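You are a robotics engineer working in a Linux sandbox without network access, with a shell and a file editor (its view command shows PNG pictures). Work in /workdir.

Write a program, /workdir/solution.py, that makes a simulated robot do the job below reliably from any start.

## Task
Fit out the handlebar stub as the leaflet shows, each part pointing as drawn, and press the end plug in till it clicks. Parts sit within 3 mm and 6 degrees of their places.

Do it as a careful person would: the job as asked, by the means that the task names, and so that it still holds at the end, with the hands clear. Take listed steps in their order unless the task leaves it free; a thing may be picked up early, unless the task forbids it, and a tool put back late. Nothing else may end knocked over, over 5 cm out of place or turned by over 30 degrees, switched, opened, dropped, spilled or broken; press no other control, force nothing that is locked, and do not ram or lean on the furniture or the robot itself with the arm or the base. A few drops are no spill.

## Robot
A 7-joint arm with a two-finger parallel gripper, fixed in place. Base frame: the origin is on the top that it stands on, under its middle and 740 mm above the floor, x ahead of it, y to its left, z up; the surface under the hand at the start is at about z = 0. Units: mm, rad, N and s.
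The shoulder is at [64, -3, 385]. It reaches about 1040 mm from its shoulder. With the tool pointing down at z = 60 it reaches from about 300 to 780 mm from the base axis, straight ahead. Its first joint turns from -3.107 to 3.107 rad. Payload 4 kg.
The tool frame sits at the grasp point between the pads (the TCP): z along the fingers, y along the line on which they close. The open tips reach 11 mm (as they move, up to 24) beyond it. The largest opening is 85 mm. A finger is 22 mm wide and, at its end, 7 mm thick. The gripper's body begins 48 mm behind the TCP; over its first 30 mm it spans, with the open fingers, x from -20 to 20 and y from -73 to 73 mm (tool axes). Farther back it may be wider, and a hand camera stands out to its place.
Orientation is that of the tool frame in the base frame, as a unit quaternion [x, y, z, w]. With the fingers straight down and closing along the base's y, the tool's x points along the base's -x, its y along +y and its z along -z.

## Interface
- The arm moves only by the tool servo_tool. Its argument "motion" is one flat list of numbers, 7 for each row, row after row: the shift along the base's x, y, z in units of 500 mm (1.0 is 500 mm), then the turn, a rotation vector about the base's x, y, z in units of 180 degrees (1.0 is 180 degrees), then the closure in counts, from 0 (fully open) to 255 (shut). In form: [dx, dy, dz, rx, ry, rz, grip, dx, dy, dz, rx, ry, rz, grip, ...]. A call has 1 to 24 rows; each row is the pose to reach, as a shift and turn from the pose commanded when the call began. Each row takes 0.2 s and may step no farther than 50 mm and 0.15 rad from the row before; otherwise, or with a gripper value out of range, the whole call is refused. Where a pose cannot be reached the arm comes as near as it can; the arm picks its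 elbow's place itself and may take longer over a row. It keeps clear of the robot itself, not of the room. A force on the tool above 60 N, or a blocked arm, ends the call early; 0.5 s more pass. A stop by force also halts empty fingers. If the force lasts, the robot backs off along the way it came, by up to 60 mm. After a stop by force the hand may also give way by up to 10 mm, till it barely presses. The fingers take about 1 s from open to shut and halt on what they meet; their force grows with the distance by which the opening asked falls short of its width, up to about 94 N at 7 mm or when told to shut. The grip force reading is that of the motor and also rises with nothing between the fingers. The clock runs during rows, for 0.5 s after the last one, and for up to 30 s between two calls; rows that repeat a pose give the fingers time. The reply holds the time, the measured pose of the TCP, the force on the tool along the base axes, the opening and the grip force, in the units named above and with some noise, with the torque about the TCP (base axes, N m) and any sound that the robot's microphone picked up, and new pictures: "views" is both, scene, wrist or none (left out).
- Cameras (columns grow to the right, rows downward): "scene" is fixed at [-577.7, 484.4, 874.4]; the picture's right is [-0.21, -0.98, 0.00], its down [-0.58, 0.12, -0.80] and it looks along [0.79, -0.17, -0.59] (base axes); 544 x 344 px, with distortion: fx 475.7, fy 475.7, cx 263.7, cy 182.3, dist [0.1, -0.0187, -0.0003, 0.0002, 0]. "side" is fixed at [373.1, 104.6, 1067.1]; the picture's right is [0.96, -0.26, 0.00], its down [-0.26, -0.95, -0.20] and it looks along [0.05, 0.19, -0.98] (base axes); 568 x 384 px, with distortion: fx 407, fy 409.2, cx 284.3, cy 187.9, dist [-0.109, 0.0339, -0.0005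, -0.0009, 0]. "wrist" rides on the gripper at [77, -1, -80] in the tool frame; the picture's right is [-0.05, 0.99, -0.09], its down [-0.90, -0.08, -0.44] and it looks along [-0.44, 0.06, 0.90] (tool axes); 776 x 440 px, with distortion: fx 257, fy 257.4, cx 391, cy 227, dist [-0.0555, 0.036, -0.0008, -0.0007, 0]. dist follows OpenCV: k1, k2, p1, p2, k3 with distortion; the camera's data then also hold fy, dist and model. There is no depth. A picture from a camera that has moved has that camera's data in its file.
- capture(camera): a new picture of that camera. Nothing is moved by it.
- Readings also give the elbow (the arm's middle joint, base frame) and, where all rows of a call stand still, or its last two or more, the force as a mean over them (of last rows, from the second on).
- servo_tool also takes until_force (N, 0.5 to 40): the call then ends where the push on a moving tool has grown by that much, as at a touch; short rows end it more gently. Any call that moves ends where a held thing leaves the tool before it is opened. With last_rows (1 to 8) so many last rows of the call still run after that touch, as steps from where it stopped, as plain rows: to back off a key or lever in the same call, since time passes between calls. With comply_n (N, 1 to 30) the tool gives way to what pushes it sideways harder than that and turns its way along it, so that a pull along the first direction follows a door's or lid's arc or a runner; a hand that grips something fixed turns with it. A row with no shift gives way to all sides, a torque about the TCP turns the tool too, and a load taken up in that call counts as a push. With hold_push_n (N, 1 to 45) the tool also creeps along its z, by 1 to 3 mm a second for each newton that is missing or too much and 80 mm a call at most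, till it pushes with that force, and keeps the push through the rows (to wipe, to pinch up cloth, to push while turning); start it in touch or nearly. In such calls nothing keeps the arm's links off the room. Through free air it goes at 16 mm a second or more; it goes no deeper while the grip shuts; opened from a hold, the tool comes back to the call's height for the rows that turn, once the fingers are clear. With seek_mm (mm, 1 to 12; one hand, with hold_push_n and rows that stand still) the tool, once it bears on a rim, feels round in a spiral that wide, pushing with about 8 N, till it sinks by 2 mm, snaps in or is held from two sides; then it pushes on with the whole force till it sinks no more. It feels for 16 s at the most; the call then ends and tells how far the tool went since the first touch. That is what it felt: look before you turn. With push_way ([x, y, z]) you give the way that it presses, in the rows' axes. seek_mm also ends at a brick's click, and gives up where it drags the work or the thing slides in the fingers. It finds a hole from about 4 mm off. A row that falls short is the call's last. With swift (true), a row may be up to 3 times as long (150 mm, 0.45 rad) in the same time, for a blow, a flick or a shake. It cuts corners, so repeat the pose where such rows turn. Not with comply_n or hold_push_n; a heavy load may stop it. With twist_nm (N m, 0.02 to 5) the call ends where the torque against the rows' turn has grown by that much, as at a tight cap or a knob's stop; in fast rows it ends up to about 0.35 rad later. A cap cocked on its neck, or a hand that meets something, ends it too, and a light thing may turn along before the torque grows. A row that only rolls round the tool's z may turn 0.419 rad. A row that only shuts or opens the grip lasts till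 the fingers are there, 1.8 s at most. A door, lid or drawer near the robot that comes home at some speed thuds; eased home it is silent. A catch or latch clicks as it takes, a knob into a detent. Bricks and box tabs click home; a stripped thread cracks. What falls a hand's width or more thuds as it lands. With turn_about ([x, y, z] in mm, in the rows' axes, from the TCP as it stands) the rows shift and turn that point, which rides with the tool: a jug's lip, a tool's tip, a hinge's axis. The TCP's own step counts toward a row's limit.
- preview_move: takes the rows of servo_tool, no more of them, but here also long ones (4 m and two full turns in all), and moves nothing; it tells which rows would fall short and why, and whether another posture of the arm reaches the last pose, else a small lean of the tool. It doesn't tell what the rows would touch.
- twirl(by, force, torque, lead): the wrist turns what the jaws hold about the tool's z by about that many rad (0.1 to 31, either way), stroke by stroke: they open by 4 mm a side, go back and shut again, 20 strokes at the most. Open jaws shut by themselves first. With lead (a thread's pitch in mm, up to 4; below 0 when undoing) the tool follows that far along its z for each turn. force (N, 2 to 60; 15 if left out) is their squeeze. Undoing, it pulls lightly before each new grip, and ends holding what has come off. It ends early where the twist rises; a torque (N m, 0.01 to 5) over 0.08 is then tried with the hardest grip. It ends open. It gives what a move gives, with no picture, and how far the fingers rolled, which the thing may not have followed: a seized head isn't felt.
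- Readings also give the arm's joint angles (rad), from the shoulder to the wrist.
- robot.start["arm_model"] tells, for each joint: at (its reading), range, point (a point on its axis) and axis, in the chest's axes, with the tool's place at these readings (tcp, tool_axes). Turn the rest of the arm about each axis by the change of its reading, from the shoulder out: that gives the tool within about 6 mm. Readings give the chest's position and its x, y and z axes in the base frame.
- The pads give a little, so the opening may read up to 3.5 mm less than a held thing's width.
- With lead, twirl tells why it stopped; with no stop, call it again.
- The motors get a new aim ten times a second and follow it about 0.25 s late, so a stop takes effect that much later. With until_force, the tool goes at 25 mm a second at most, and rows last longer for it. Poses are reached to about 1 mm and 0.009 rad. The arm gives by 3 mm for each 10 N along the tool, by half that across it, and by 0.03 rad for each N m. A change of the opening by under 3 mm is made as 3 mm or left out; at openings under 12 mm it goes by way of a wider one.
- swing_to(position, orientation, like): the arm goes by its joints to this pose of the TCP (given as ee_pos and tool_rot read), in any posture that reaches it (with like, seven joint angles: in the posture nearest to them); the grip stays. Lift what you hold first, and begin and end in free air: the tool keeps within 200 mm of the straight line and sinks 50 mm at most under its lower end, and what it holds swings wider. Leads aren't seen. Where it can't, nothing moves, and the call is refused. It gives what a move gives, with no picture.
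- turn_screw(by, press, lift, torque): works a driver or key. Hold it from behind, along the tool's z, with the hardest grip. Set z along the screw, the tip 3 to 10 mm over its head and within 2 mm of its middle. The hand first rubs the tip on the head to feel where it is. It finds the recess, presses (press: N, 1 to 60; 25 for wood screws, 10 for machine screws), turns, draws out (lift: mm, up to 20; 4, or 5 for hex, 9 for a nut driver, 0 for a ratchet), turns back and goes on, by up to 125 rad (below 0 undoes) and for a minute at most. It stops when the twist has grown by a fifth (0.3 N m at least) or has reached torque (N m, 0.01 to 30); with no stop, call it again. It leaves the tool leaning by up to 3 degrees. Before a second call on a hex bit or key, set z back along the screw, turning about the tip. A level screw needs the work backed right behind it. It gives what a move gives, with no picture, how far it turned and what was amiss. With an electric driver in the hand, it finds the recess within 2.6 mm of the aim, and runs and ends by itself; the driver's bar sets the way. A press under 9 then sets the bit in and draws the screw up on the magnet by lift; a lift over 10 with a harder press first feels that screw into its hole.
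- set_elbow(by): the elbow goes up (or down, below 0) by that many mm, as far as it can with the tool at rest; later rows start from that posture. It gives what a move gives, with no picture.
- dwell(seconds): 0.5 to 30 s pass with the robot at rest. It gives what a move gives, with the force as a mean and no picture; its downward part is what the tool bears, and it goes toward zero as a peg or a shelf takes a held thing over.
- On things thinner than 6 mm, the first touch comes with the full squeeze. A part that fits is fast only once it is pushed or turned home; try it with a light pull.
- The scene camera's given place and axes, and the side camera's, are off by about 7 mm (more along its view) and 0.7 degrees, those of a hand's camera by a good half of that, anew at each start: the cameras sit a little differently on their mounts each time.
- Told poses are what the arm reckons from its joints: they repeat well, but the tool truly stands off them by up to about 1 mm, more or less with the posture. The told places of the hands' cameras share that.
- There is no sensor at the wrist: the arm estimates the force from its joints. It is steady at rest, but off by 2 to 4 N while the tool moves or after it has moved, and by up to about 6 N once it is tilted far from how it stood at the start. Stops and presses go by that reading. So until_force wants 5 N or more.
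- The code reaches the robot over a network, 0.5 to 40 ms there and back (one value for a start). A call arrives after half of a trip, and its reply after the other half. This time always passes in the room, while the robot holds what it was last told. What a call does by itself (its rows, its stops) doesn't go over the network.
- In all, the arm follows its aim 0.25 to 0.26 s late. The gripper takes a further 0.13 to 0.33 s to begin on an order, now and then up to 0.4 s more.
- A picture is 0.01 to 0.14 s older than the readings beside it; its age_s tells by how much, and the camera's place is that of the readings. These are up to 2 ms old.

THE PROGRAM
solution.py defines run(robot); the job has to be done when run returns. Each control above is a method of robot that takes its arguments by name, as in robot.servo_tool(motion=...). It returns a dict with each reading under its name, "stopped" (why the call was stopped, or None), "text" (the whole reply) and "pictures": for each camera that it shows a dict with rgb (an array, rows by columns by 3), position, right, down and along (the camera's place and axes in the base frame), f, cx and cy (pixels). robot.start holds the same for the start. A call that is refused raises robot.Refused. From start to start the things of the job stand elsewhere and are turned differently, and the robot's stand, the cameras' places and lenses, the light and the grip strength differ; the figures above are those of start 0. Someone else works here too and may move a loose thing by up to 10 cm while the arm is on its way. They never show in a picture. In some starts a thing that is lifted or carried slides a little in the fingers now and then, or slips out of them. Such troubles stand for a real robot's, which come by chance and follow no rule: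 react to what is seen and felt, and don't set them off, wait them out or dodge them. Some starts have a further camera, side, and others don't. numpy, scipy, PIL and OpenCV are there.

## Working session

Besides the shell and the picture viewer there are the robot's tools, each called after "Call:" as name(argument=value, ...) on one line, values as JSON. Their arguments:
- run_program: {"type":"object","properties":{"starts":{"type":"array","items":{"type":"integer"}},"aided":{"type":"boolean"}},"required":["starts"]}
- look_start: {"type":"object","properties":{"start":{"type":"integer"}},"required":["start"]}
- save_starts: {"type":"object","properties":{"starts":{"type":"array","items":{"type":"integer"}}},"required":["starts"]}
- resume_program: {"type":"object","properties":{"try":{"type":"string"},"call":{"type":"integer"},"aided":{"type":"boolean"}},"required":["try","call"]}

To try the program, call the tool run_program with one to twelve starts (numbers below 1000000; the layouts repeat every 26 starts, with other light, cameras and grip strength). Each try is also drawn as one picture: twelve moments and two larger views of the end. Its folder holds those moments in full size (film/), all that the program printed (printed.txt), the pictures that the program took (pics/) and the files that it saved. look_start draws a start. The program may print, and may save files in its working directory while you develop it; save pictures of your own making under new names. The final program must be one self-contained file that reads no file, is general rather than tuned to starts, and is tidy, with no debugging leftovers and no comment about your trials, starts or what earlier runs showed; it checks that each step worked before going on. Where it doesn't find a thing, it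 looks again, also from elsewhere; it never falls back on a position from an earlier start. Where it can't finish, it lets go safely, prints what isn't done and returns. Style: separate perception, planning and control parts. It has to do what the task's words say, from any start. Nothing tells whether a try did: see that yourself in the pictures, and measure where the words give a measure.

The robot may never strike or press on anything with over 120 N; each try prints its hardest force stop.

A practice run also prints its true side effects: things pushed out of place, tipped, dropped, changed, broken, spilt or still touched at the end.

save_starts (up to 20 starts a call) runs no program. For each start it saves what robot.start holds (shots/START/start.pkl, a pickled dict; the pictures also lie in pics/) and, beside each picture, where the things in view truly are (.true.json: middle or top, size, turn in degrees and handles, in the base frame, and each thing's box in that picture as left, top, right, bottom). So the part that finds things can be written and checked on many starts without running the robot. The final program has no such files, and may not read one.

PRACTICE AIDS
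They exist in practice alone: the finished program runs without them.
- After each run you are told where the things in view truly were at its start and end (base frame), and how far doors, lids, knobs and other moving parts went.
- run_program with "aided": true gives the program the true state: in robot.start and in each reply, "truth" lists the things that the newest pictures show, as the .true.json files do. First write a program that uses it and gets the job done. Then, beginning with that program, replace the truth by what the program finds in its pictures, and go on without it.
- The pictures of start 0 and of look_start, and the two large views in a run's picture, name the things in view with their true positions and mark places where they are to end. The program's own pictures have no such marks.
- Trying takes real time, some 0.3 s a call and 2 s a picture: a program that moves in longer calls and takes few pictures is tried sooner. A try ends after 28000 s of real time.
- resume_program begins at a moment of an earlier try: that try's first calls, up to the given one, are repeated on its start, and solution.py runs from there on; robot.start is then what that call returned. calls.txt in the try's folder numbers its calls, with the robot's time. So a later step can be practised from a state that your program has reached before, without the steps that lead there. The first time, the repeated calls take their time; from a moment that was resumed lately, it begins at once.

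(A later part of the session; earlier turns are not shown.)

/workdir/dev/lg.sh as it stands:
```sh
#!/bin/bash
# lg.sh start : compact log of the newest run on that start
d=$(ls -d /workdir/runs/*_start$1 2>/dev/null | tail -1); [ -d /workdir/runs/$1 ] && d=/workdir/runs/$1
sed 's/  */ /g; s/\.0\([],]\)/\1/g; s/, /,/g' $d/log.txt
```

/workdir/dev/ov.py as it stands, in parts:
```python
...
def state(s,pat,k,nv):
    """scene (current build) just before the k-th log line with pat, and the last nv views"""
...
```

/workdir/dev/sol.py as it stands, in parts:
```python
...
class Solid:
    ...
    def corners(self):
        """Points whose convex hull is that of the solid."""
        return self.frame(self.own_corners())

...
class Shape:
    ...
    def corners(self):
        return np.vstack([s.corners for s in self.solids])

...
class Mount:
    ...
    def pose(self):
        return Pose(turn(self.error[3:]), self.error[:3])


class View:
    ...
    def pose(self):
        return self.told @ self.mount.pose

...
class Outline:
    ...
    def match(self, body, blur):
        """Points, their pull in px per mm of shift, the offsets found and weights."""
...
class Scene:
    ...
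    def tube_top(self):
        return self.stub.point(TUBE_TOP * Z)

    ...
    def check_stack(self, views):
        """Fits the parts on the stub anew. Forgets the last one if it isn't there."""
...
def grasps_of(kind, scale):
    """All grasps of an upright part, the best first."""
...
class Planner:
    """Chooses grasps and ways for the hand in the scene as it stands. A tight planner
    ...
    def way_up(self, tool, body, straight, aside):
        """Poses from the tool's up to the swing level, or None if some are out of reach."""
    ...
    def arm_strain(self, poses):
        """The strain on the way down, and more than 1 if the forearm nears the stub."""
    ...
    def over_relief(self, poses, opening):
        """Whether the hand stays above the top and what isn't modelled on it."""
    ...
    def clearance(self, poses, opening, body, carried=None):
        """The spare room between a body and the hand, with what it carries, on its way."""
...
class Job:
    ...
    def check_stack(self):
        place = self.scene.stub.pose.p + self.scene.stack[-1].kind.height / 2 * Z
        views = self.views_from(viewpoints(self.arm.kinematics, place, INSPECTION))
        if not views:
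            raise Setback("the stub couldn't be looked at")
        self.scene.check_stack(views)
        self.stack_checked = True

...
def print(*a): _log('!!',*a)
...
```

```bash
cd /workdir && python dev/sm.py 022_
```

```text
022_start14 shifter:25, lever:0, bell DRAG 0, bell:30, ring:40, !slid in, grip:0, !slid in, !slid in, !isn't in, STRAIGHTEN, grip:5, ring:0, end:0, STRAIGHTEN, NOPLAN, STRAIGHTEN, NOPLAN, plug:0, !slid in, STRAIGHTEN, NOPLAN, STRAIGHTEN, NOPLAN, snap, STRAIGHTEN, NOPLAN, STRAIGHTEN, NOPLAN, !the gear shifter, MB 495 cpu 140 | shifter 0.1/4.2(0.7)/0.53 lever 0.0/3.0(-0.5)/0.53 bell 0.0/4.2(0.7)/0.52 ring 0.0/-0.0/0.52 grip 0.0/0.0/0.64 end 0.3/-0.2(0.3)/0.67 plug 0.4/-14.3/0.78
022_start15 shifter:25, lever:-10, bell:-35, ring:45, !slid in, grip:0, !slid in, !slid in, !slid in, !slid in, STRAIGHTEN, grip:0, ring:0, !slid in, end:0, plug:0, !slid in, snap, !All parts are, MB 485 cpu 83 | shifter 0.1/0.2(0.4)/0.56 lever 0.1/0.7(0.9)/0.51 bell 0.0/0.9(1.1)/0.53 ring 0.1/0.0/0.50 grip 0.0/0.0/0.64 end 0.5/-0.7(0.5)/0.51 plug 0.9/-0.0/0.78
022_start16 lever DRAG 5, shifter DRAG 0, shifter:35, !things aren't where, shifter:35, REF, lever:-10, REF, bell DRAG tip, bell DRAG tip, !the fingers didn't, bell:30, ring:45, !slid in, grip:0, !slid in, !slid in, !slipped out, STRAIGHTEN, grip:0, ring:0, !slid in, end:0, thud, !slipped out, end>tip, end>tip, end>tip, !slid in, REF, end>tip, !slipped out, end:0, plug:5, !slid in, !slid in, !slid in, snap, !All parts are, MB 609 cpu 194 | shifter 0.1/0.3(0.2)/0.50 lever 0.1/-0.0(-0.2)/0.50 bell 0.0/1.3(0.1)/0.57 ring 0.2/-0.0/0.70 grip 0.0/-0.0/0.69 end 0.4/-0.8(0.1)/0.70 plug 0.7/-14.3/0.73
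022_start17 shifter:25, lever:-10, bell:-15, ring:40, !slid in, grip:0, !slipped out, grip:0, thud, !slipped out, STRAIGHTEN, NOPLAN, STRAIGHTEN, bell:30, STRAIGHTEN, NOPLAN, grip>tip, STRAIGHTEN, NOPLAN, grip:0, !slid in, !isn't in, STRAIGHTEN, NOPLAN, STRAIGHTEN, bell:30, STRAIGHTEN, NOPLAN, STRAIGHTEN, NOPLAN, ring:5, !slid in, STRAIGHTEN, NOPLAN, STRAIGHTEN, NOPLAN, end:5, !slid in, STRAIGHTEN, NOPLAN, STRAIGHTEN, NOPLAN, STRAIGHTEN, end:0, STRAIGHTEN, NOPLAN, STRAIGHTEN, NOPLAN, plug:0, !slid in, STRAIGHTEN, NOPLAN, snap, STRAIGHTEN, NOPLAN, !the gear shifter, MB 517 cpu 203 | shifter 0.1/14.6(0.6)/0.51 lever 0.1/3.3(-0.6)/0.52 bell 0.0/-1.0/0.50 ring 0.0/-0.0/0.55 grip 0.0/-0.0/0.64 end 0.3/-0.2(-0.1)/0.66 plug 1.2/14.3/0.75
```

```bash
cd /workdir && dev/lg.sh 14 | awk '/PLAN lock ring/{f=1} f' | awk '/PLAN bar/{exit} 1' | grep -v "swing ->" | grep -v "follow top" | grep -vE "w (4[5-9]|5|8)[0-9.]* 0" | sed 's/; the commanded.*//' | cut -c1-170 | head -90
```

```text
PLAN lock ring stub [((0,0,5),40,0,0) open 48 n2 c0.80 at [443,333,-8] tilt 0] [((0,0,5),40,0,0) open 39 n2 c0.60 at [456,220,66] tilt 0] 7.4s
 #179 452s servo 3r [0,0,0] -> [450.2,332.7,18.6] F [0,-1,1] w 29.2 38.5 
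 #180 456s servo 18r [0.1,0.3,261.6] -> [450.6,332.8,279.9] F [-1,2,-0] w 29.2 39.0 
 #183 464s servo 4r [0,0,-35] -> [450,224.7,243.8] F [2,0,1] w 29.2 38.5 
 #184 465s servo 1r [0,0,0] -> [450.2,224.6,243.9] F [2,1,1] w 29.2 38.7 PIC 
 follow hand lock ring d [-0,0,-0] rot [-0,0,0] sup 0.63>0.64 | err [0.4,-0.1,-0.1] yaw 0.0 tilt 0/0
 tube [0.19,0.17,0.01]
!! Step 4,lock ring: it slid in the fingers.
 #185 466s servo 3r [-0.1,-0.1,35] -> [450.5,224.2,279.7] F [2,1,0] w 29.2 39.2 
 #187 468s servo 3r [0,0,-35] -> [450.3,224.4,244.2] F [1,1,0] w 29.2 38.3 
 #188 469s servo 1r [0,0,0] -> [450.4,224.5,244.5] F [1,1,0] w 29.2 38.9 PIC 
 follow hand lock ring d [-0.1,0,-0.1] rot [0,0,0] sup 0.58>0.61 | err [-0.3,-0.2,-0.4] yaw 0.0 tilt 0/0
 tube [0.28,-0.05,0.06]
 #189 470s servo 3r [0.2,-0,-30.1] -> [450.4,224.6,214.2] F [1,1,1] w 29.2 38.5 
 #190 471s servo 1r [0,0,0] -> [450.5,224.4,214.6] F [0,1,1] w 29.2 38.3 PIC 
 follow hand lock ring d [0,0,0] rot [-0,0,0] sup 0.61>0.62 | err [-0.2,-0.3,0.7] yaw 0.0 tilt 0/0
 tube [0.36,0.06,0.11]
 #191 472s servo 1r [0.1,0.1,-0.9] -> [450.7,224.3,213.3] F [1,2,1] w 29.2 38.7 
 rim 209.5 end [450.7,224.7,92.6]
 #192 476s servo 16r [0,0,-12] 9 -> [450.8,224.9,201.7] F [0,0,2] w 29.2 38.7 
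 #193 476s servo 1r [0,0,0] -> [450.9,224.9,201.9] F [0,0,2] w 29.2 38.6 PIC 
 follow hand lock ring d [-0,0,-0] rot [0,-0,-0] sup 0.55>0.55 | err [0.2,0.2,-0] yaw 0.0 tilt 0/0
 #194 482s servo 24r [0,0,-94.2] 12 -> [450.6,224.5,107.2] F [2,2,1] w 29.2 38.8 
 #195 483s servo 3r [0,0,-11.8] 12 -> [450.5,224.4,95.8] F [-1,1,1] w 29.2 38.3 
 #196 485s servo 8r [0,0,-3.5] 6 -> [450.8,224.5,92.3] F [0,0,2] w 29.2 38.3 
 #197 487s servo 3r [0,0,0] -> [450.8,224.5,92.3] F [0,0,2] w 38.4 0.0 
 #198 490s servo 14r [0.1,-0.2,187.5] -> [450.9,224.1,279.6] F [1,-0,-1] w 38.4 0.1 
 follow stub gear shifter d [-0,-0,0] rot [-0,0,0] sup 0.45>0.45 off 0.1 -0.2 merit 0.51 | err [0.7,0.2,-0.5] yaw 0.3 tilt 0/0
 follow stub brake lever d [-0.1,0,0] rot [-0,-0.2,-0] sup 0.47>0.48 off -0.0 -0.4 merit 0.58 | err [0.2,-1.1,-1.2] yaw -0.9 tilt 0/0
 follow stub bell d [-0,-0.1,0] rot [0.1,0,-0.1] sup 0.49>0.49 off 0.0 0.1 merit 0.47 | err [0.6,-0.3,-0.9] yaw 0.7 tilt 0/3
 follow stub lock ring d [0,-0,-0] rot [0,0,-0] sup 0.51>0.51 off -0.0 -0.0 merit 0.58 | err [-0.4,-0.1,-1.4] yaw 0.0 tilt 0/3
PLAN rubber grip stub [((0,0,82),0,0,0) open 47 n2 c0.17 at [518,180,-8] tilt 0] [((0,0,82),0,0,0) open 38 n2 c0.20 at [456,220,60] tilt 0] 0.7s
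 #222 545s servo 3r [0,0,0] -> [518.1,179.6,79.6] F [-1,1,2] w 25.3 5.9 
 #223 549s servo 18r [0.3,0,261.2] -> [518.1,179.6,341.3] F [1,1,-1] w 25.3 5.9 
 #226 557s servo 4r [0,0,-35] -> [455.6,219.9,305.8] F [-0,-0,-1] w 25.3 6.0 
 #227 558s servo 1r [0,0,0] -> [455.5,219.9,306.2] F [-1,-0,-1] w 25.3 6.2 PIC 
 follow hand rubber grip d [-0.1,0.2,-0] rot [-0,-0,0] sup 0.60>0.62 | err [-0.6,-0.1,-0.7] yaw 0.0 tilt 0/0
 tube [0.09,0.01,-0.01]
!! Step 5,rubber grip: it slid in the fingers.
 #228 560s servo 3r [-0,-0,35] -> [455.3,219.9,341.6] F [-0,1,0] w 25.3 6.0 
 #231 567s servo 4r [0,0,-35] -> [455.7,220.6,305.9] F [0,-1,0] w 25.3 5.9 
 #232 568s servo 1r [0,0,0] -> [455.6,220.5,306.4] F [1,-1,0] w 25.3 6.0 PIC 
 follow hand rubber grip d [-0.1,-0.3,0] rot [0.1,-0,-0] sup 0.49>0.53 | err [0.7,-0.7,-0.6] yaw 0.0 tilt 0/0
 tube [0.06,-0.1,0]
 #233 569s servo 3r [0.2,-0.1,-30] -> [455.6,219.9,276.4] F [0,2,1] w 25.3 6.1 
 #234 570s servo 3r [0,0,0] -> [455.5,219.9,276.1] F [-0,0,-1] w 28.1 0.0 
 #235 571s servo 1r [0,0,0] -> [455.6,219.9,276.1] F [0,0,-1] w 28.1 1.3 PIC 
 follow hand rubber grip d [-0.6,0.2,13.1] rot [-0.1,-3.1,-0] sup 0.27>0.72 | err [-0.3,-0.6,-1] yaw 0.0 tilt 3/3
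 tube [0,0,0]
!! Step 5,rubber grip: it slid in the fingers.
 #236 573s servo 3r [0,0,0] -> [455.6,219.8,276.1] F [1,0,0] w 27.6 20.2 
 #237 574s servo 5r [-0,-0.2,65] -> [455.4,219.8,341.4] F [-1,1,-0] w 28.1 21.8 
 #239 576s servo 3r [0,0,-35] -> [455.1,215.1,318.9] F [0,2,-0] w 28.1 21.8 
 #240 577s servo 1r [0,0,0] -> [455.2,215.1,319.1] F [0,1,-0] w 28.1 21.5 PIC 
 follow hand rubber grip d [0.1,0.1,0] rot [-0,0,0] sup 0.68>0.70 | err [0.1,-1.3,-1.9] yaw 0.0 tilt 0/0
 tube [0.09,-0.09,0]
 #241 578s servo 3r [0,-0.1,-30] -> [455.5,215.3,288.8] F [-1,1,0] w 28.1 21.5 
 #242 580s servo 3r [0,0,0] -> [455.5,215.3,288.8] F [1,2,-0] w 27.6 0.1 
 #243 581s servo 1r [0,0,0] -> [455.5,215.3,288.8] F [1,2,-0] w 27.6 0.0 PIC 
 follow hand rubber grip LOST d [0,0,0] rot [0,0,0] sup 0.06>0.06 | err [7.4,-16.1,10.8] yaw 0.0 tilt 0/24
!! Step 5,rubber grip: it isn't in the fingers as it was taken.
 #244 583s servo 3r [0,0,0] -> [455.3,215.2,289.9] F [0,2,-0] w 23.7 0.0 
 #245 584s servo 3r [0,0,0] -> [455.3,215.2,289.9] F [0,2,-0] w 20.7 0.0 
 #246 585s servo 3r [0,0,0] -> [455.3,215.2,289.8] F [0,2,-0] w 37.5 0.0 
 #247 587s servo 5r [-0.5,0,65] -> [454.9,214.8,354.5] F [-1,2,-1] w 37.5 0.0 
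 follow stub gear shifter d [-0,-0,0] rot [-0,0,0.3] sup 0.43>0.43 off 0.1 0.1 merit 0.51 | err [0.7,0.1,-0.4] yaw 0.7 tilt 0/0
 follow stub brake lever d [0,-0,-0] rot [-0,-0,0.1] sup 0.47>0.47 off -0.0 -0.3 merit 0.56 | err [0.2,-1.2,-1.2] yaw -0.8 tilt 0/0
 follow stub bell d [0,-0.1,0] rot [0,0,0.2] sup 0.55>0.55 off 0.0 0.3 merit 0.50 | err [0.7,-0.4,-0.9] yaw 0.9 tilt 0/3
 follow stub rubber grip LOST d [0,0,0] rot [0,0,0] sup 0.16>0.16 off 0.0 0.0 merit 0.00 | err [7.5,-16.1,-116.2] yaw 0.0 tilt 0/24
 locate on stub rubber grip [455.8,220.2,180.1] yaw 13.4 up [0.09,-0.39,0.92] 0.6s | err [0.1,0.2,-0.1] yaw 0.0 tilt 23/24
STRAIGHTEN rubber grip
PLAN rubber grip stub [((0,0,82),5,0,0) open 38 n2 c0.20 at [456,220,180] tilt 23] [((0,0,82),5,0,0) open 38 n2 c0.20 at [456,220,60] tilt 0] 0.1s
 #260 619s servo 3r [0,0,0] -> [440.8,251.1,341.1] F [-1,0,-0] w 37.5 0.1 
 #261 620s servo 1r [0,0,0] 10 -> [440.8,251.1,341] F [-1,0,0] w 37.5 0.0 
 #262 620s servo 1r [0,0,0] -> [440.8,251.1,341] F [-1,0,0] w 37.5 0.0 PIC 
 follow stub rubber grip d [-0,0,-0] rot [-0,0,-0.5] sup 0.68>0.70 off 119.8 10.4 merit 0.75 | err [0.2,0.3,-0.1] yaw 0.0 tilt 23/24
 #263 621s servo 1r [0.2,0.2,-0] 10 -> [440.7,251.1,341] F [-1,0,1] w 37.5 0.1 
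 #264 622s servo 1r [0,0,0] -> [440.8,251.1,340.9] F [-1,0,1] w 37.5 0.0 PIC 
 follow stub rubber grip d [-0,-0,-0] rot [-0,-0,-0.1] sup 0.71>0.71 off 119.8 10.3 merit 0.76 | err [0.2,0.3,-0.1] yaw 0.0 tilt 24/24
 #265 625s servo 10r [0,0,-38.6] 10 -> [440.8,251.5,301.9] F [1,0,2] w 37.5 0.1 
 #266 626s servo 1r [0,0,0] -> [440.8,251.5,302.4] F [1,0,2] w 37.5 0.1 PIC 
 follow stub rubber grip d [-0.1,-0,-0.1] rot [0,0,-0.2] sup 0.71>0.71 off 119.7 10.1 merit 0.77 | err [0.2,0.3,-0.2] yaw 0.0 tilt 23/24
 #267 629s servo 11r [0.1,0,-40.1] 10 -> [440.8,251.2,262.2] F [-0,-1,0] w 37.5 0.0 
 #268 629s servo 1r [0,0,0] -> [440.9,251.5,262.4] F [-1,-1,0] w 37.5 0.2 PIC 
 follow stub rubber grip d [-0,0,-0.1] rot [0,0,-0] sup 0.69>0.69 off 119.6 10.1 merit 0.78 | err [0.2,0.3,-0.3] yaw 0.0 tilt 23/24
 #269 631s servo 3r [0,0,0] -> [440.8,251.4,262.6] F [-0,-1,1] w 28.3 22.7 
 #270 636s servo 24r [9.2,-20.4,6.9] 12 -> [450.2,230.9,269] F [-1,2,0] w 28.3 23.0 
 #271 640s servo 13r [5.8,-12.4,1.2] 12 -> [456.3,218.5,270.4] F [-1,1,0] w 28.3 22.3 
 #272 645s servo 24r [0,0,-94.1] 12 -> [456.1,219.1,176.2] F [-0,2,0] w 28.3 22.5 
 #273 647s servo 6r [0,0,-23.5] 12 -> [455.8,218.7,153] F [-0,2,-1] w 28.3 23.1 
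```

```bash
cd /workdir && dev/lg.sh 14 | awk '/#273 /{f=1} f' | grep -v "swing ->" | grep -v "follow top" | grep -vE "w (4[5-9]|5|8)[0-9.]* 0" | grep -vE "stub (brake|bell|lock|rubber)|tube|PIC|STRAI|PLAN NONE" | sed 's/; the commanded.*//' | cut -c1-170 | head -90
```

```text
 #273 647s servo 6r [0,0,-23.5] 12 -> [455.8,218.7,153] F [-0,2,-1] w 28.3 23.1 
 #274 649s servo 8r [0,0,-3.5] 6 -> [456,219,150.7] F [0,0,3] w 28.3 23.4 
 #275 650s servo 3r [0,0,0] -> [455.9,218.8,149.6] F [1,1,0] w 37.5 0.0 
 #276 654s servo 14r [0.1,0.2,192.8] -> [455.5,219,342.1] F [0,2,-2] w 37.5 0.0 
 follow stub gear shifter d [-0,0,0] rot [0,0,-0.4] sup 0.42>0.43 off 0.1 -0.3 merit 0.51 | err [0.6,0.2,-0.4] yaw 0.3 tilt 0/0
PLAN lock ring stub [((0,0,5),0,0,0) open 48 n2 c0.00 at [493,340,-8] tilt 0] [((0,0,5),0,0,0) open 39 n2 c0.20 at [456,220,149] tilt 0] 0.1s
 #301 710s servo 3r [0,0,0] -> [492.2,340.7,16.2] F [-0,1,-0] w 29.9 39.1 
 #302 714s servo 19r [-0.4,-0.5,261.5] -> [492.2,340.4,277.6] F [1,1,-1] w 29.9 38.7 
 #304 718s servo 4r [0,0,-35] -> [455.6,219.7,242.8] F [1,0,1] w 29.9 38.9 
 follow hand lock ring d [-0.1,-0.1,-0.1] rot [0,-0,-0] sup 0.70>0.74 | err [-0.4,-0.3,-0] yaw 0.0 tilt 0/0
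 #306 720s servo 3r [-0,0.1,-30.4] -> [455.7,220,211.5] F [-2,2,-1] w 29.9 39.3 
 follow hand lock ring d [-0.1,0.1,-0.1] rot [-0,-0,-0] sup 0.77>0.80 | err [-0.6,-0,-0.2] yaw 0.0 tilt 0/0
 #308 722s servo 1r [0,-0,-1.1] -> [455.3,219.8,211.4] F [-1,0,-0] w 29.9 38.8 
 rim 207.2 end [455.5,220,173.7]
 #309 726s servo 16r [0,0,-12] 9 -> [455.5,220,199] F [1,2,0] w 29.9 39.0 
 follow hand lock ring d [-0,-0,-0] rot [0,0,0] sup 0.74>0.75 | err [-0.6,-0,0.5] yaw 0.0 tilt 0/0
 #311 728s servo 6r [0,0,-22.5] 12 -> [455.7,220.2,176.2] F [-2,-0,0] w 29.9 38.7 
 #312 731s servo 8r [0,0,-3.5] 6 -> [455.9,220.1,175.4] F [-4,-0,5] w 29.9 39.2 
 #313 732s servo 3r [0,0,0] -> [455.9,220,175.4] F [-2,0,0] w 38.9 0.1 
 #314 734s servo 7r [0.4,-0,104] -> [455.7,220.2,277.7] F [0,0,-2] w 38.9 0.1 
 follow stub gear shifter d [-0,0,0] rot [-0,0,-0.1] sup 0.44>0.44 off 0.1 -0.4 merit 0.51 | err [0.6,0.3,-0.4] yaw 0.1 tilt 0/0
PLAN bar end stub [((0,0,12),0,-20,0) open 49 n2 c0.30 at [515,-23,-8] tilt 0] [((0,0,12),0,-20,0) open 40 n2 c0.20 at [456,220,159] tilt 0] 0.7s
 #339 791s servo 3r [0,0,0] -> [514.6,-22.9,17.9] F [0,1,1] w 30.4 38.4 
 #340 796s servo 19r [0.3,-0.2,261.5] -> [515,-23.1,279.4] F [-0,0,-0] w 30.4 39.0 
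 #342 800s servo 3r [0,0,-35] -> [455.4,220.3,243.6] F [0,1,0] w 30.4 38.7 
 follow hand bar end d [-0,0,0] rot [-0,-0,-0.1] sup 0.62>0.63 | err [-0.7,-1.6,0.3] yaw -0.2 tilt 0/1
 #344 802s servo 3r [0.3,0.2,-30.2] -> [455.4,220.2,213.4] F [-1,1,2] w 30.4 39.3 
 follow hand bar end d [0.1,-0.1,0.1] rot [-0,-0,-0.1] sup 0.61>0.62 | err [-0.5,-2.4,-0.1] yaw -0.1 tilt 0/1
 #346 804s servo 1r [-0,-0.4,-0.9] -> [456.3,219.5,212.5] F [-0,2,-0] w 30.4 39.1 
 rim 208.9 end [455.8,219.8,184.7]
 #347 808s servo 16r [0,0,-12] 9 -> [456.1,220.1,201] F [-1,1,0] w 30.4 38.2 
 follow hand bar end d [-0,0.1,-0] rot [-0,-0,0] sup 0.60>0.62 | err [0.1,-1.9,0.3] yaw -0.6 tilt 0/1
 #349 811s servo 4r [0,0,-13.3] 12 -> [455.9,220.1,187.9] F [1,1,-1] w 30.4 38.9 
 #350 813s servo 8r [0,0,-3.5] 6 -> [455.8,220.2,186.9] F [0,1,2] w 30.4 38.4 touch 
 #351 815s servo 8r [0,-0.4,-2.8] 6 -> [455.8,220.1,186.8] F [-2,2,6] w 30.4 38.8 
 #352 817s servo 3r [0,0,0] -> [455.7,220.1,186.8] F [-0,1,-0] w 39.1 0.1 
 #353 819s servo 7r [-0.1,0,92.1] -> [455.6,219.1,275.5] F [-0,1,-2] w 39.1 0.0 
 #354 819s servo 1r [0.1,1,3.4] -> [455.7,220.5,279.3] F [0,1,-1] w 39.1 0.1 
 follow stub gear shifter d [-0,-0.1,0] rot [0,0,4.4] sup 0.25>0.44 off 0.1 4.0 merit 0.51 | err [0.9,0.4,-0.4] yaw 0.6 tilt 0/0
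 follow stub bar end d [0.1,-0,0.1] rot [0,0.1,-0.3] sup 0.63>0.64 off 0.1 -0.3 merit 0.70 | err [0,-2.1,-1.1] yaw 0.3 tilt 0/1
PLAN end plug stub [((0,0,4),0,0,0) open 44 n2 c0.00 at [619,286,5] tilt 0] [((0,0,4),0,0,0) open 35 n2 c0.20 at [456,220,187] tilt 0] 0.1s
 #372 884s servo 3r [0,0,0] -> [619.1,286.5,288.7] F [-0,1,-1] w 43.2 0.1 
 #373 885s servo 3r [0,0,-61.2] -> [618.8,286.5,228] F [-2,0,-1] w 43.2 0.1 
 #375 888s servo 4r [0.3,0.1,-100] -> [619.1,286.3,127.9] F [0,0,-1] w 43.2 0.0 
 #377 892s servo 15r [-0.2,0.1,-60] 10 -> [618.7,286.2,67.8] F [-1,2,1] w 43.2 0.0 
 #379 896s servo 10r [0.1,0.1,-40] 10 -> [618.6,286.5,27.3] F [-0,2,0] w 43.2 0.1 
 #381 899s servo 3r [0,0,0] -> [619,286.3,27.8] F [0,2,0] w 26.0 38.7 
 #382 903s servo 18r [0.3,-0.2,261.2] -> [618.8,286.2,289.5] F [-0,1,-2] w 26.0 38.5 
 #386 914s servo 4r [0,0,-35] -> [455.3,219.9,253.4] F [1,1,1] w 26.0 38.9 
 follow hand end plug d [-0.1,0,-0] rot [-0,0,0] sup 0.43>0.45 | err [0.2,0.2,-0.4] yaw 0.0 tilt 0/0
!! Step 8,end plug: it slid in the fingers.
 #388 917s servo 3r [0.3,0.3,35] -> [455.5,220.1,289.4] F [1,2,-1] w 26.0 38.4 
 #390 920s servo 3r [0,0,-35] -> [455.1,219.7,253.7] F [0,1,0] w 26.0 38.1 
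 follow hand end plug d [-0,0,-0] rot [-0,-0,0] sup 0.40>0.40 | err [0.6,0,-0.4] yaw 0.0 tilt 0/0
 #392 922s servo 3r [-0,-0,-30] -> [455.3,219.6,223.6] F [-0,3,1] w 26.0 39.3 
 follow hand end plug d [-0,0,-0] rot [-0,0,0] sup 0.39>0.39 | err [0.7,-0.2,-0.5] yaw 0.0 tilt 0/0
 #394 924s servo 1r [0.4,0.1,-1] -> [455.4,219.6,222.8] F [0,3,0] w 26.0 38.8 
 rim 218.9 end [455.7,219.8,209.9]
 #395 928s servo 16r [0,0,-12] 15 -> [455.7,220.1,213.2] F [-2,-2,7] w 26.0 38.7 
 follow hand end plug d [0.1,-0,0] rot [-0,0,-0] sup 0.40>0.40 | err [0,0.3,-0.4] yaw 0.0 tilt 0/0
 #397 930s servo 3r [0,0,-1.4] 6 -> [455.7,220.1,213.2] F [-2,-2,8] w 26.0 38.6 
 #398 933s servo 9r [-0,-0.3,-3.7] 6 -> [455.7,220.2,212.4] F [0,-0,2] w 26.0 38.8 touch 
 #399 934s servo 3r [0,0,0] -> [455.1,221,212.6] F [-1,-0,-0] w 34.7 0.1 
 #400 936s servo 6r [-0.6,0.8,76.5] -> [454.7,221.5,289.2] F [0,2,-1] w 34.7 0.0 
 follow stub gear shifter d [-0,-0,0] rot [-0,0,0] sup 0.45>0.45 off 0.1 4.1 merit 0.52 | err [0.8,0.4,-0.4] yaw 0.6 tilt 0/0
 follow stub bar end d [0.2,-0,0.1] rot [0,0.2,0.1] sup 0.61>0.63 off 0.3 -0.2 merit 0.66 | err [0.3,-2.1,-1] yaw 0.3 tilt 0/1
 follow stub end plug d [0.1,0,5.5] rot [-0,0,-14.3] sup 0.29>0.76 off 5.5 -14.3 merit 0.75 | err [-0.4,-0.1,-1.2] yaw 0.0 tilt 0/0
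 #417 995s servo 3r [0,0,0] -> [455.6,220.1,296.3] F [-1,1,1] w 0.0 32.1 
 #418 999s servo 17r [0,0,-66.3] 10 -> [455.5,219.7,230] F [-0,-0,1] w 0.0 31.5 
 #419 1003s servo 19r [0,0,-18] 8 -> [455.6,219.6,221.8] F [-2,1,2] w 0.0 32.4 touch 
 #420 1004s servo 10r [-0.1,0.3,-9.5] 8 -> [455.6,219.6,221.8] F [-1,2,2] w 0.0 32.4 touch 
 #421 1006s servo 8r [0,0,0] 25 -> [456.2,219.8,219.8] F [-6,-1,25] w 0.0 30.3 
 #422 1007s servo 8r [0,0,0] 45 -> [455.8,219.8,216.6] F [-0,0,1] w 0.0 29.9 snap stopped in row 2: the force on the tool passed its limit at 60 N (the readings are from 
 #423 1009s servo 6r [0,0,80] -> [455.7,220.1,296.3] F [-1,1,-1] w 0.0 32.1 
 follow stub gear shifter d [-0,-0,0] rot [-0,-0,0.1] sup 0.46>0.46 off 0.1 4.2 merit 0.53 | err [0.8,0.4,-0.4] yaw 0.7 tilt 0/0
 follow stub bar end d [0.1,0,0] rot [-0,0.2,0] sup 0.62>0.63 off 0.3 -0.2 merit 0.67 | err [0.4,-2.1,-1.1] yaw 0.3 tilt 0/1
 follow stub end plug d [0,0,-5.1] rot [-0,0,0] sup 0.38>0.79 off 0.4 -14.3 merit 0.78 | err [-0.4,-0,-1.3] yaw 0.0 tilt 0/0
!! Not done: the gear shifter doesn't seem to sit as drawn; the bell doesn't seem to sit as drawn.
MB 495 cpu 140
```

```bash
cd /workdir && dev/lg.sh 17 | awk '/PLAN rubber/{f=1} f' | grep -E "stub gear|PLAN|!!|stopped|thud|follow hand|locate" | grep -v "PLAN NONE"| sed 's/; the commanded.*//' | cut -c1-170 | head -34
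```

```text
PLAN rubber grip stub [((0,0,82),0,0,0) open 46 n2 c0.00 at [388,354,-7] tilt 0] [((0,0,82),0,0,0) open 37 n2 c0.20 at [519,256,60] tilt 0] 0.1s
 #199 459s servo 18r [0.1,0.5,258.3] -> [388.9,354.8,147.6] F [-2,-2,1] w 23.3 0.0 stopped in row 5: the held thing left the tool
!! Step 5,rubber grip: it slipped out of the fingers.
 follow stub gear shifter d [-0,0,0] rot [-0,0,-0] sup 0.45>0.45 off 0.1 -0.5 merit 0.50 | err [-0.1,-0.6,-0.8] yaw 0.5 tilt 0/0
 locate rubber grip [388.1,353.5,-7.4] yaw 29.9 up [-0,0,1] 0.72 0.4s | err [0.1,-0.5,-0.6] yaw 0.0 tilt 0/0
PLAN rubber grip stub [((0,0,82),0,0,0) open 46 n2 c0.00 at [388,354,-7] tilt 0] [((0,0,82),0,0,0) open 37 n2 c0.20 at [519,256,60] tilt 0] 0.1s
 #242 554s swing -> [505.8,267.8,339.5] F [0,-3,0] w 23.3 0.0 thud the held thing left the tool
!! Step 5,rubber grip: it slipped out of the fingers.
 follow stub gear shifter d [0,-0.2,0] rot [0.1,0,13.2] sup 0.19>0.43 off 0.1 12.7 merit 0.48 | err [1,1.4,-0.8] yaw -1.3 tilt 0/0
PLAN bell stub [((0,-25,21.4),30,270,0) open 41 n2 c0.20 at [519,256,40] tilt 0] [((0,-25,21.4),30,270,0) open 41 n2 c0.20 at [519,256,40] tilt 0] 0.5s
 follow stub gear shifter d [-0,-0,0] rot [-0,0,1.2] sup 0.46>0.49 off 0.1 13.9 merit 0.51 | err [1.2,-0.3,-0.8] yaw -0.0 tilt 0/0
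 locate rubber grip [390,344.6,6.7] yaw 101.5 up [1,0,0.01] 0.77 1.0s | err [-0.4,-1.1,-1] yaw 0.0 tilt 90/90
PLAN rubber grip SHIFT [[5,0,45] w28 lean 25 open 46 n2 c0.75 at [390,345,7] tilt 90] [[5,0,45] w28 lean -65 open 46 n2 c0.21 at [675,352,-7] tilt 0] 3.1s
 follow hand rubber grip d [-0.1,-0,0.1] rot [0,0,0] sup 0.66>0.67 | err [-0.1,-0.3,0.4] yaw 0.0 tilt 0/180
PLAN rubber grip stub [((0,0,82),0,0,0) open 46 n3 c0.00 at [675,352,-7] tilt 0] [((0,0,82),0,0,0) open 37 n2 c0.20 at [519,256,60] tilt 0] 0.1s
 follow hand rubber grip d [-0.1,-0,-0.1] rot [-0,0,0] sup 0.57>0.59 | err [-0.1,0.4,-0.8] yaw 0.0 tilt 0/180
 follow hand rubber grip d [-0.2,0.3,6.1] rot [-0.3,1.3,1.1] sup 0.43>0.69 | err [-1.7,-0.5,-1.8] yaw 0.0 tilt 1/180
!! Step 5,rubber grip: it slid in the fingers.
 follow hand rubber grip d [0.1,-0.2,0.1] rot [0.1,0,0] sup 0.61>0.66 | err [-1.6,0.2,-1.4] yaw 0.0 tilt 0/179
 follow hand rubber grip LOST d [0,0,0] rot [0,0,0] sup 0.09>0.09 | err [-0.5,0.7,123.6] yaw 0.0 tilt 0/180
!! Step 5,rubber grip: it isn't in the fingers as it was taken.
 follow stub gear shifter d [-0,-0,0] rot [-0,0,0.8] sup 0.42>0.42 off 0.1 14.7 merit 0.45 | err [0.3,0.3,-0.8] yaw 0.8 tilt 0/0
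PLAN bell stub [((0,-25,21.4),30,270,0) open 41 n2 c0.20 at [519,256,40] tilt 0] [((0,-25,21.4),30,270,0) open 41 n2 c0.20 at [519,256,40] tilt 0] 0.6s
 follow stub gear shifter d [-0,-0,0] rot [-0,0,-0] sup 0.47>0.47 off 0.1 14.7 merit 0.52 | err [0.3,0.3,-0.8] yaw 0.8 tilt 0/0
PLAN lock ring stub [((0,0,5),5,0,0) open 47 n2 c0.17 at [596,303,-7] tilt 0] [((0,0,5),5,0,0) open 38 n2 c0.20 at [519,256,148] tilt 0] 1.0s
 follow hand lock ring d [-0.1,-0.1,-0.1] rot [0,-0,0] sup 0.73>0.75 | err [-1.3,0.2,-0.4] yaw 0.0 tilt 0/0
!! Step 6,lock ring: it slid in the fingers.
 follow hand lock ring d [0.1,-0.1,0] rot [0,0,0] sup 0.65>0.67 | err [-0.4,-0.7,-0.6] yaw 0.0 tilt 0/0
 follow hand lock ring d [0.1,-0,0.1] rot [0,0,0] sup 0.58>0.60 | err [-0.6,-1.2,-0.9] yaw 0.0 tilt 0/0
 follow hand lock ring d [0,-0,0] rot [0,0,-0] sup 0.61>0.61 | err [-0.3,-1.3,-0.8] yaw 0.0 tilt 0/0
 follow stub gear shifter d [-0,-0,0] rot [-0,0,-0.1] sup 0.47>0.47 off 0.1 14.6 merit 0.52 | err [0.3,0.3,-0.8] yaw 0.6 tilt 0/0
PLAN bar end stub [((0,0,12),5,180,0) open 48 n2 c0.10 at [602,188,-7] tilt 0] [((0,0,12),5,180,0) open 39 n2 c0.20 at [519,256,157] tilt 0] 0.6s
 follow hand bar end d [-0.1,-0,-0.1] rot [-0,0,-0.1] sup 0.34>0.36 | err [0.1,1.1,1.2] yaw -0.8 tilt 0/3
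 follow hand bar end d [2.2,-0.5,-2.3] rot [0.1,5.3,-3.6] sup 0.17>0.52 | err [-1.1,-1.3,0.8] yaw -0.2 tilt 5/5
```

```bash
cd /workdir/dev && cat > t30.py <<'E'
from ov import *
N,sc,V=state(17,'STRAIGHTEN gear',1,3); sc.check_stack(V); P=N.Planner(sc,sc.hand,sc.kin); part=sc.stack[0]
print([p.kind.name for p in sc.stack])
for g in N.grasps_of(part.kind,P.scale):
    if g.family[0] is not part.kind.pinches[0] or g.family[1]<15: continue
    tool=part.body.pose@g.tool; poses=P.way_up(tool,part.body,sc.tube_top[2]+30-part.body.corners[:,2].min(),0*N.Z)
    print(g.family[1:],poses and (round(P.arm_strain(poses),2),P.over_relief(poses,g.width+9),[round(float(P.clearance(poses,g.width+9,b)),1) for b in [sc.stub]+[p.body for p in sc.stack]]))
E
timeout 570 python t30.py
```

```text
['gear shifter', 'brake lever', 'bell', 'lock ring']
(15, 180, 0) (np.float64(0.07), True, [-11.5, 3.7, 8.0, -1.9, 10.7])
(20, 180, 0) (np.float64(0.02), True, [-5.1, 3.7, 8.0, -3.5, 9.2])
(25, 180, 0) (np.float64(0.01), True, [2.7, 3.7, 8.0, -3.5, 8.6])
(30, 180, 0) (np.int64(0), True, [11.7, 3.7, 8.0, -3.4, 8.4])
(35, 180, 0) (np.int64(0), True, [12.7, 3.7, 8.0, -3.5, 8.5])
(40, 180, 0) (np.int64(0), True, [13.0, 3.7, 8.0, -3.1, 8.6])
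(45, 180, 0) (np.int64(0), True, [13.3, 3.7, 8.0, -3.2, 8.9])
```

```bash
cd /workdir && cat > dev/t31.py <<'E'
import glob,re,os,collections
R=collections.defaultdict(list); T=collections.defaultdict(list)
for d in sorted(glob.glob('runs/01[4-9]*')+glob.glob('runs/0[2-9]*')):
    if not os.path.exists(d+'/log.txt'): continue
    kind=None; end=None; rings=0
    for l in open(d+'/log.txt'):
        m=re.match(r'PLAN (?:\w+ )?(\w+) stub',l)
        if m: kind=m[1]+('2' if m[1]=='ring' and rings else ''); end=None; rings|=kind=='grip'; pend=False
        m=re.search(r'rim \S+ end \[.*, (\S+)\]',l)
        if m: end=float(m[1]); last=None
        if l.startswith('!!'): end=None
        m=re.search(r'-> \[\S+ \S+ (\S+)\] F \[\S+ \S+ (\S+)\] w (\S+)',l)
        if m and end is not None:
            if last and float(m[3])>last[2]+4: R[kind].append(f"{last[0]-end:.1f}/{last[1]:.0f}"); end=None; pend=True
            else: last=tuple(map(float,m.groups()))
        m=re.search(r'follow stub gear shifter .*rot \[\S+ \S+ (\S+)\]',l)
        if m and kind and pend: R[kind][-1]+=f"({m[1]})"; pend=False
for k,v in R.items(): print(k,' '.join(v))
E
python dev/t31.py
```

```text
None 0.2/7 0.7/10 -0.5/6 0.1/6 0.6/6 -0.3/8 -2.3/1 -1.5/5 0.7/3 1.2/2 3.2/21 0.0/3 -0.2/5 2.4/0 0.8/2
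shifter 1.8/1(0.5) 1.6/4(0.2) 0.9/4(-0.6) 1.3/1(0.1) 1.1/4(-0.5) 1.4/5(-9.2) 0.9/1(1.0) 1.1/5(0.1) 0.8/2(-0.2) 1.9/2(0.3) 1.3/2(0.1) 1.1/6(-2.2) 1.2/6(-0.4) 1.1/-1(0.0) 1.3/3(-0.2) 1.3/6(0.6) 1.1/5(-0.5) 0.8/3(-0.2) 1.6/1(0.1) 1.0/2(0.1) 0.7/2(-0.4)
lever 1.5/4(0.2) 1.5/6(0.1) 1.8/4(0.1) 1.4/4(0.1) 0.7/5(-0.1) 1.1/0(-0.1) 1.8/4(-0.0) 1.5/6(-0.1) 1.0/4(0.2) 0.9/3(-0.1) 1.2/2(1.0) 1.4/4(0.4) 4.7/0(0.3) 3.2/-1(-0.3) 0.6/2(-0.0) 1.8/4(-0.4) 0.0/0(0.0) 1.0/2(-0.1) 0.8/3(-0.1) 0.4/5(0.0)
bell -0.7/-0(-0.2) -0.6/0(0.1) 1.0/5(0.4) 0.0/1(-0.0) -0.6/1(0.2) 2.1/1(0.2) 1.4/0(-0.0) 1.4/3(0.1) 1.4/5(-0.0) -0.2/1(-0.1) 0.4/4(-0.0) -0.1/2(0.2) 0.9/1(-0.0) -1.0/0(0.2)
ring 1.4/8(0.1) 11.9/-1(0.1) 1.6/6(0.2) 2.1/11(-0.2) 1.5/6(0.1) 1.4/7(-0.4) 2.5/2(-0.0) 1.2/3(-0.0) 1.3/4(0.0) 1.6/5(0.0) 1.6/4(0.0) -0.3/2(0.0) 1.4/7(-0.1) 1.0/3(0.1) 1.3/8(-0.2)
grip -0.8/2(-0.2) 0.3/0(-0.1) 1.5/-1(0.3) -0.8/1(0.2) -0.5/-0(-0.0) 10.3/1(0.1) 95.3/1
ring2 3.1/-0(0.0) 1.3/4(0.0) 2.1/-0(-0.2) 1.8/5(-0.0) 1.6/1(0.2) 1.3/6(0.1) 1.7/5(-0.1) 1.6/4(0.0) 1.2/5(-0.1) 1.4/5(-0.1)
end 1.9/5(0.1) 1.6/3(0.3) 1.2/4(-0.1) 0.5/1(-0.2) 2.1/6(4.4) 1.6/5(-0.1) 1.0/2(0.1) 3.2/1(-0.0)
plug 2.1/6(-0.1) 1.9/-0(-0.2) 1.9/8(0.0) 1.5/6(0.1) 2.5/2(0.0) 1.6/1(-0.0) 2.1/10(0.3) 2.0/14(-0.1)
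```

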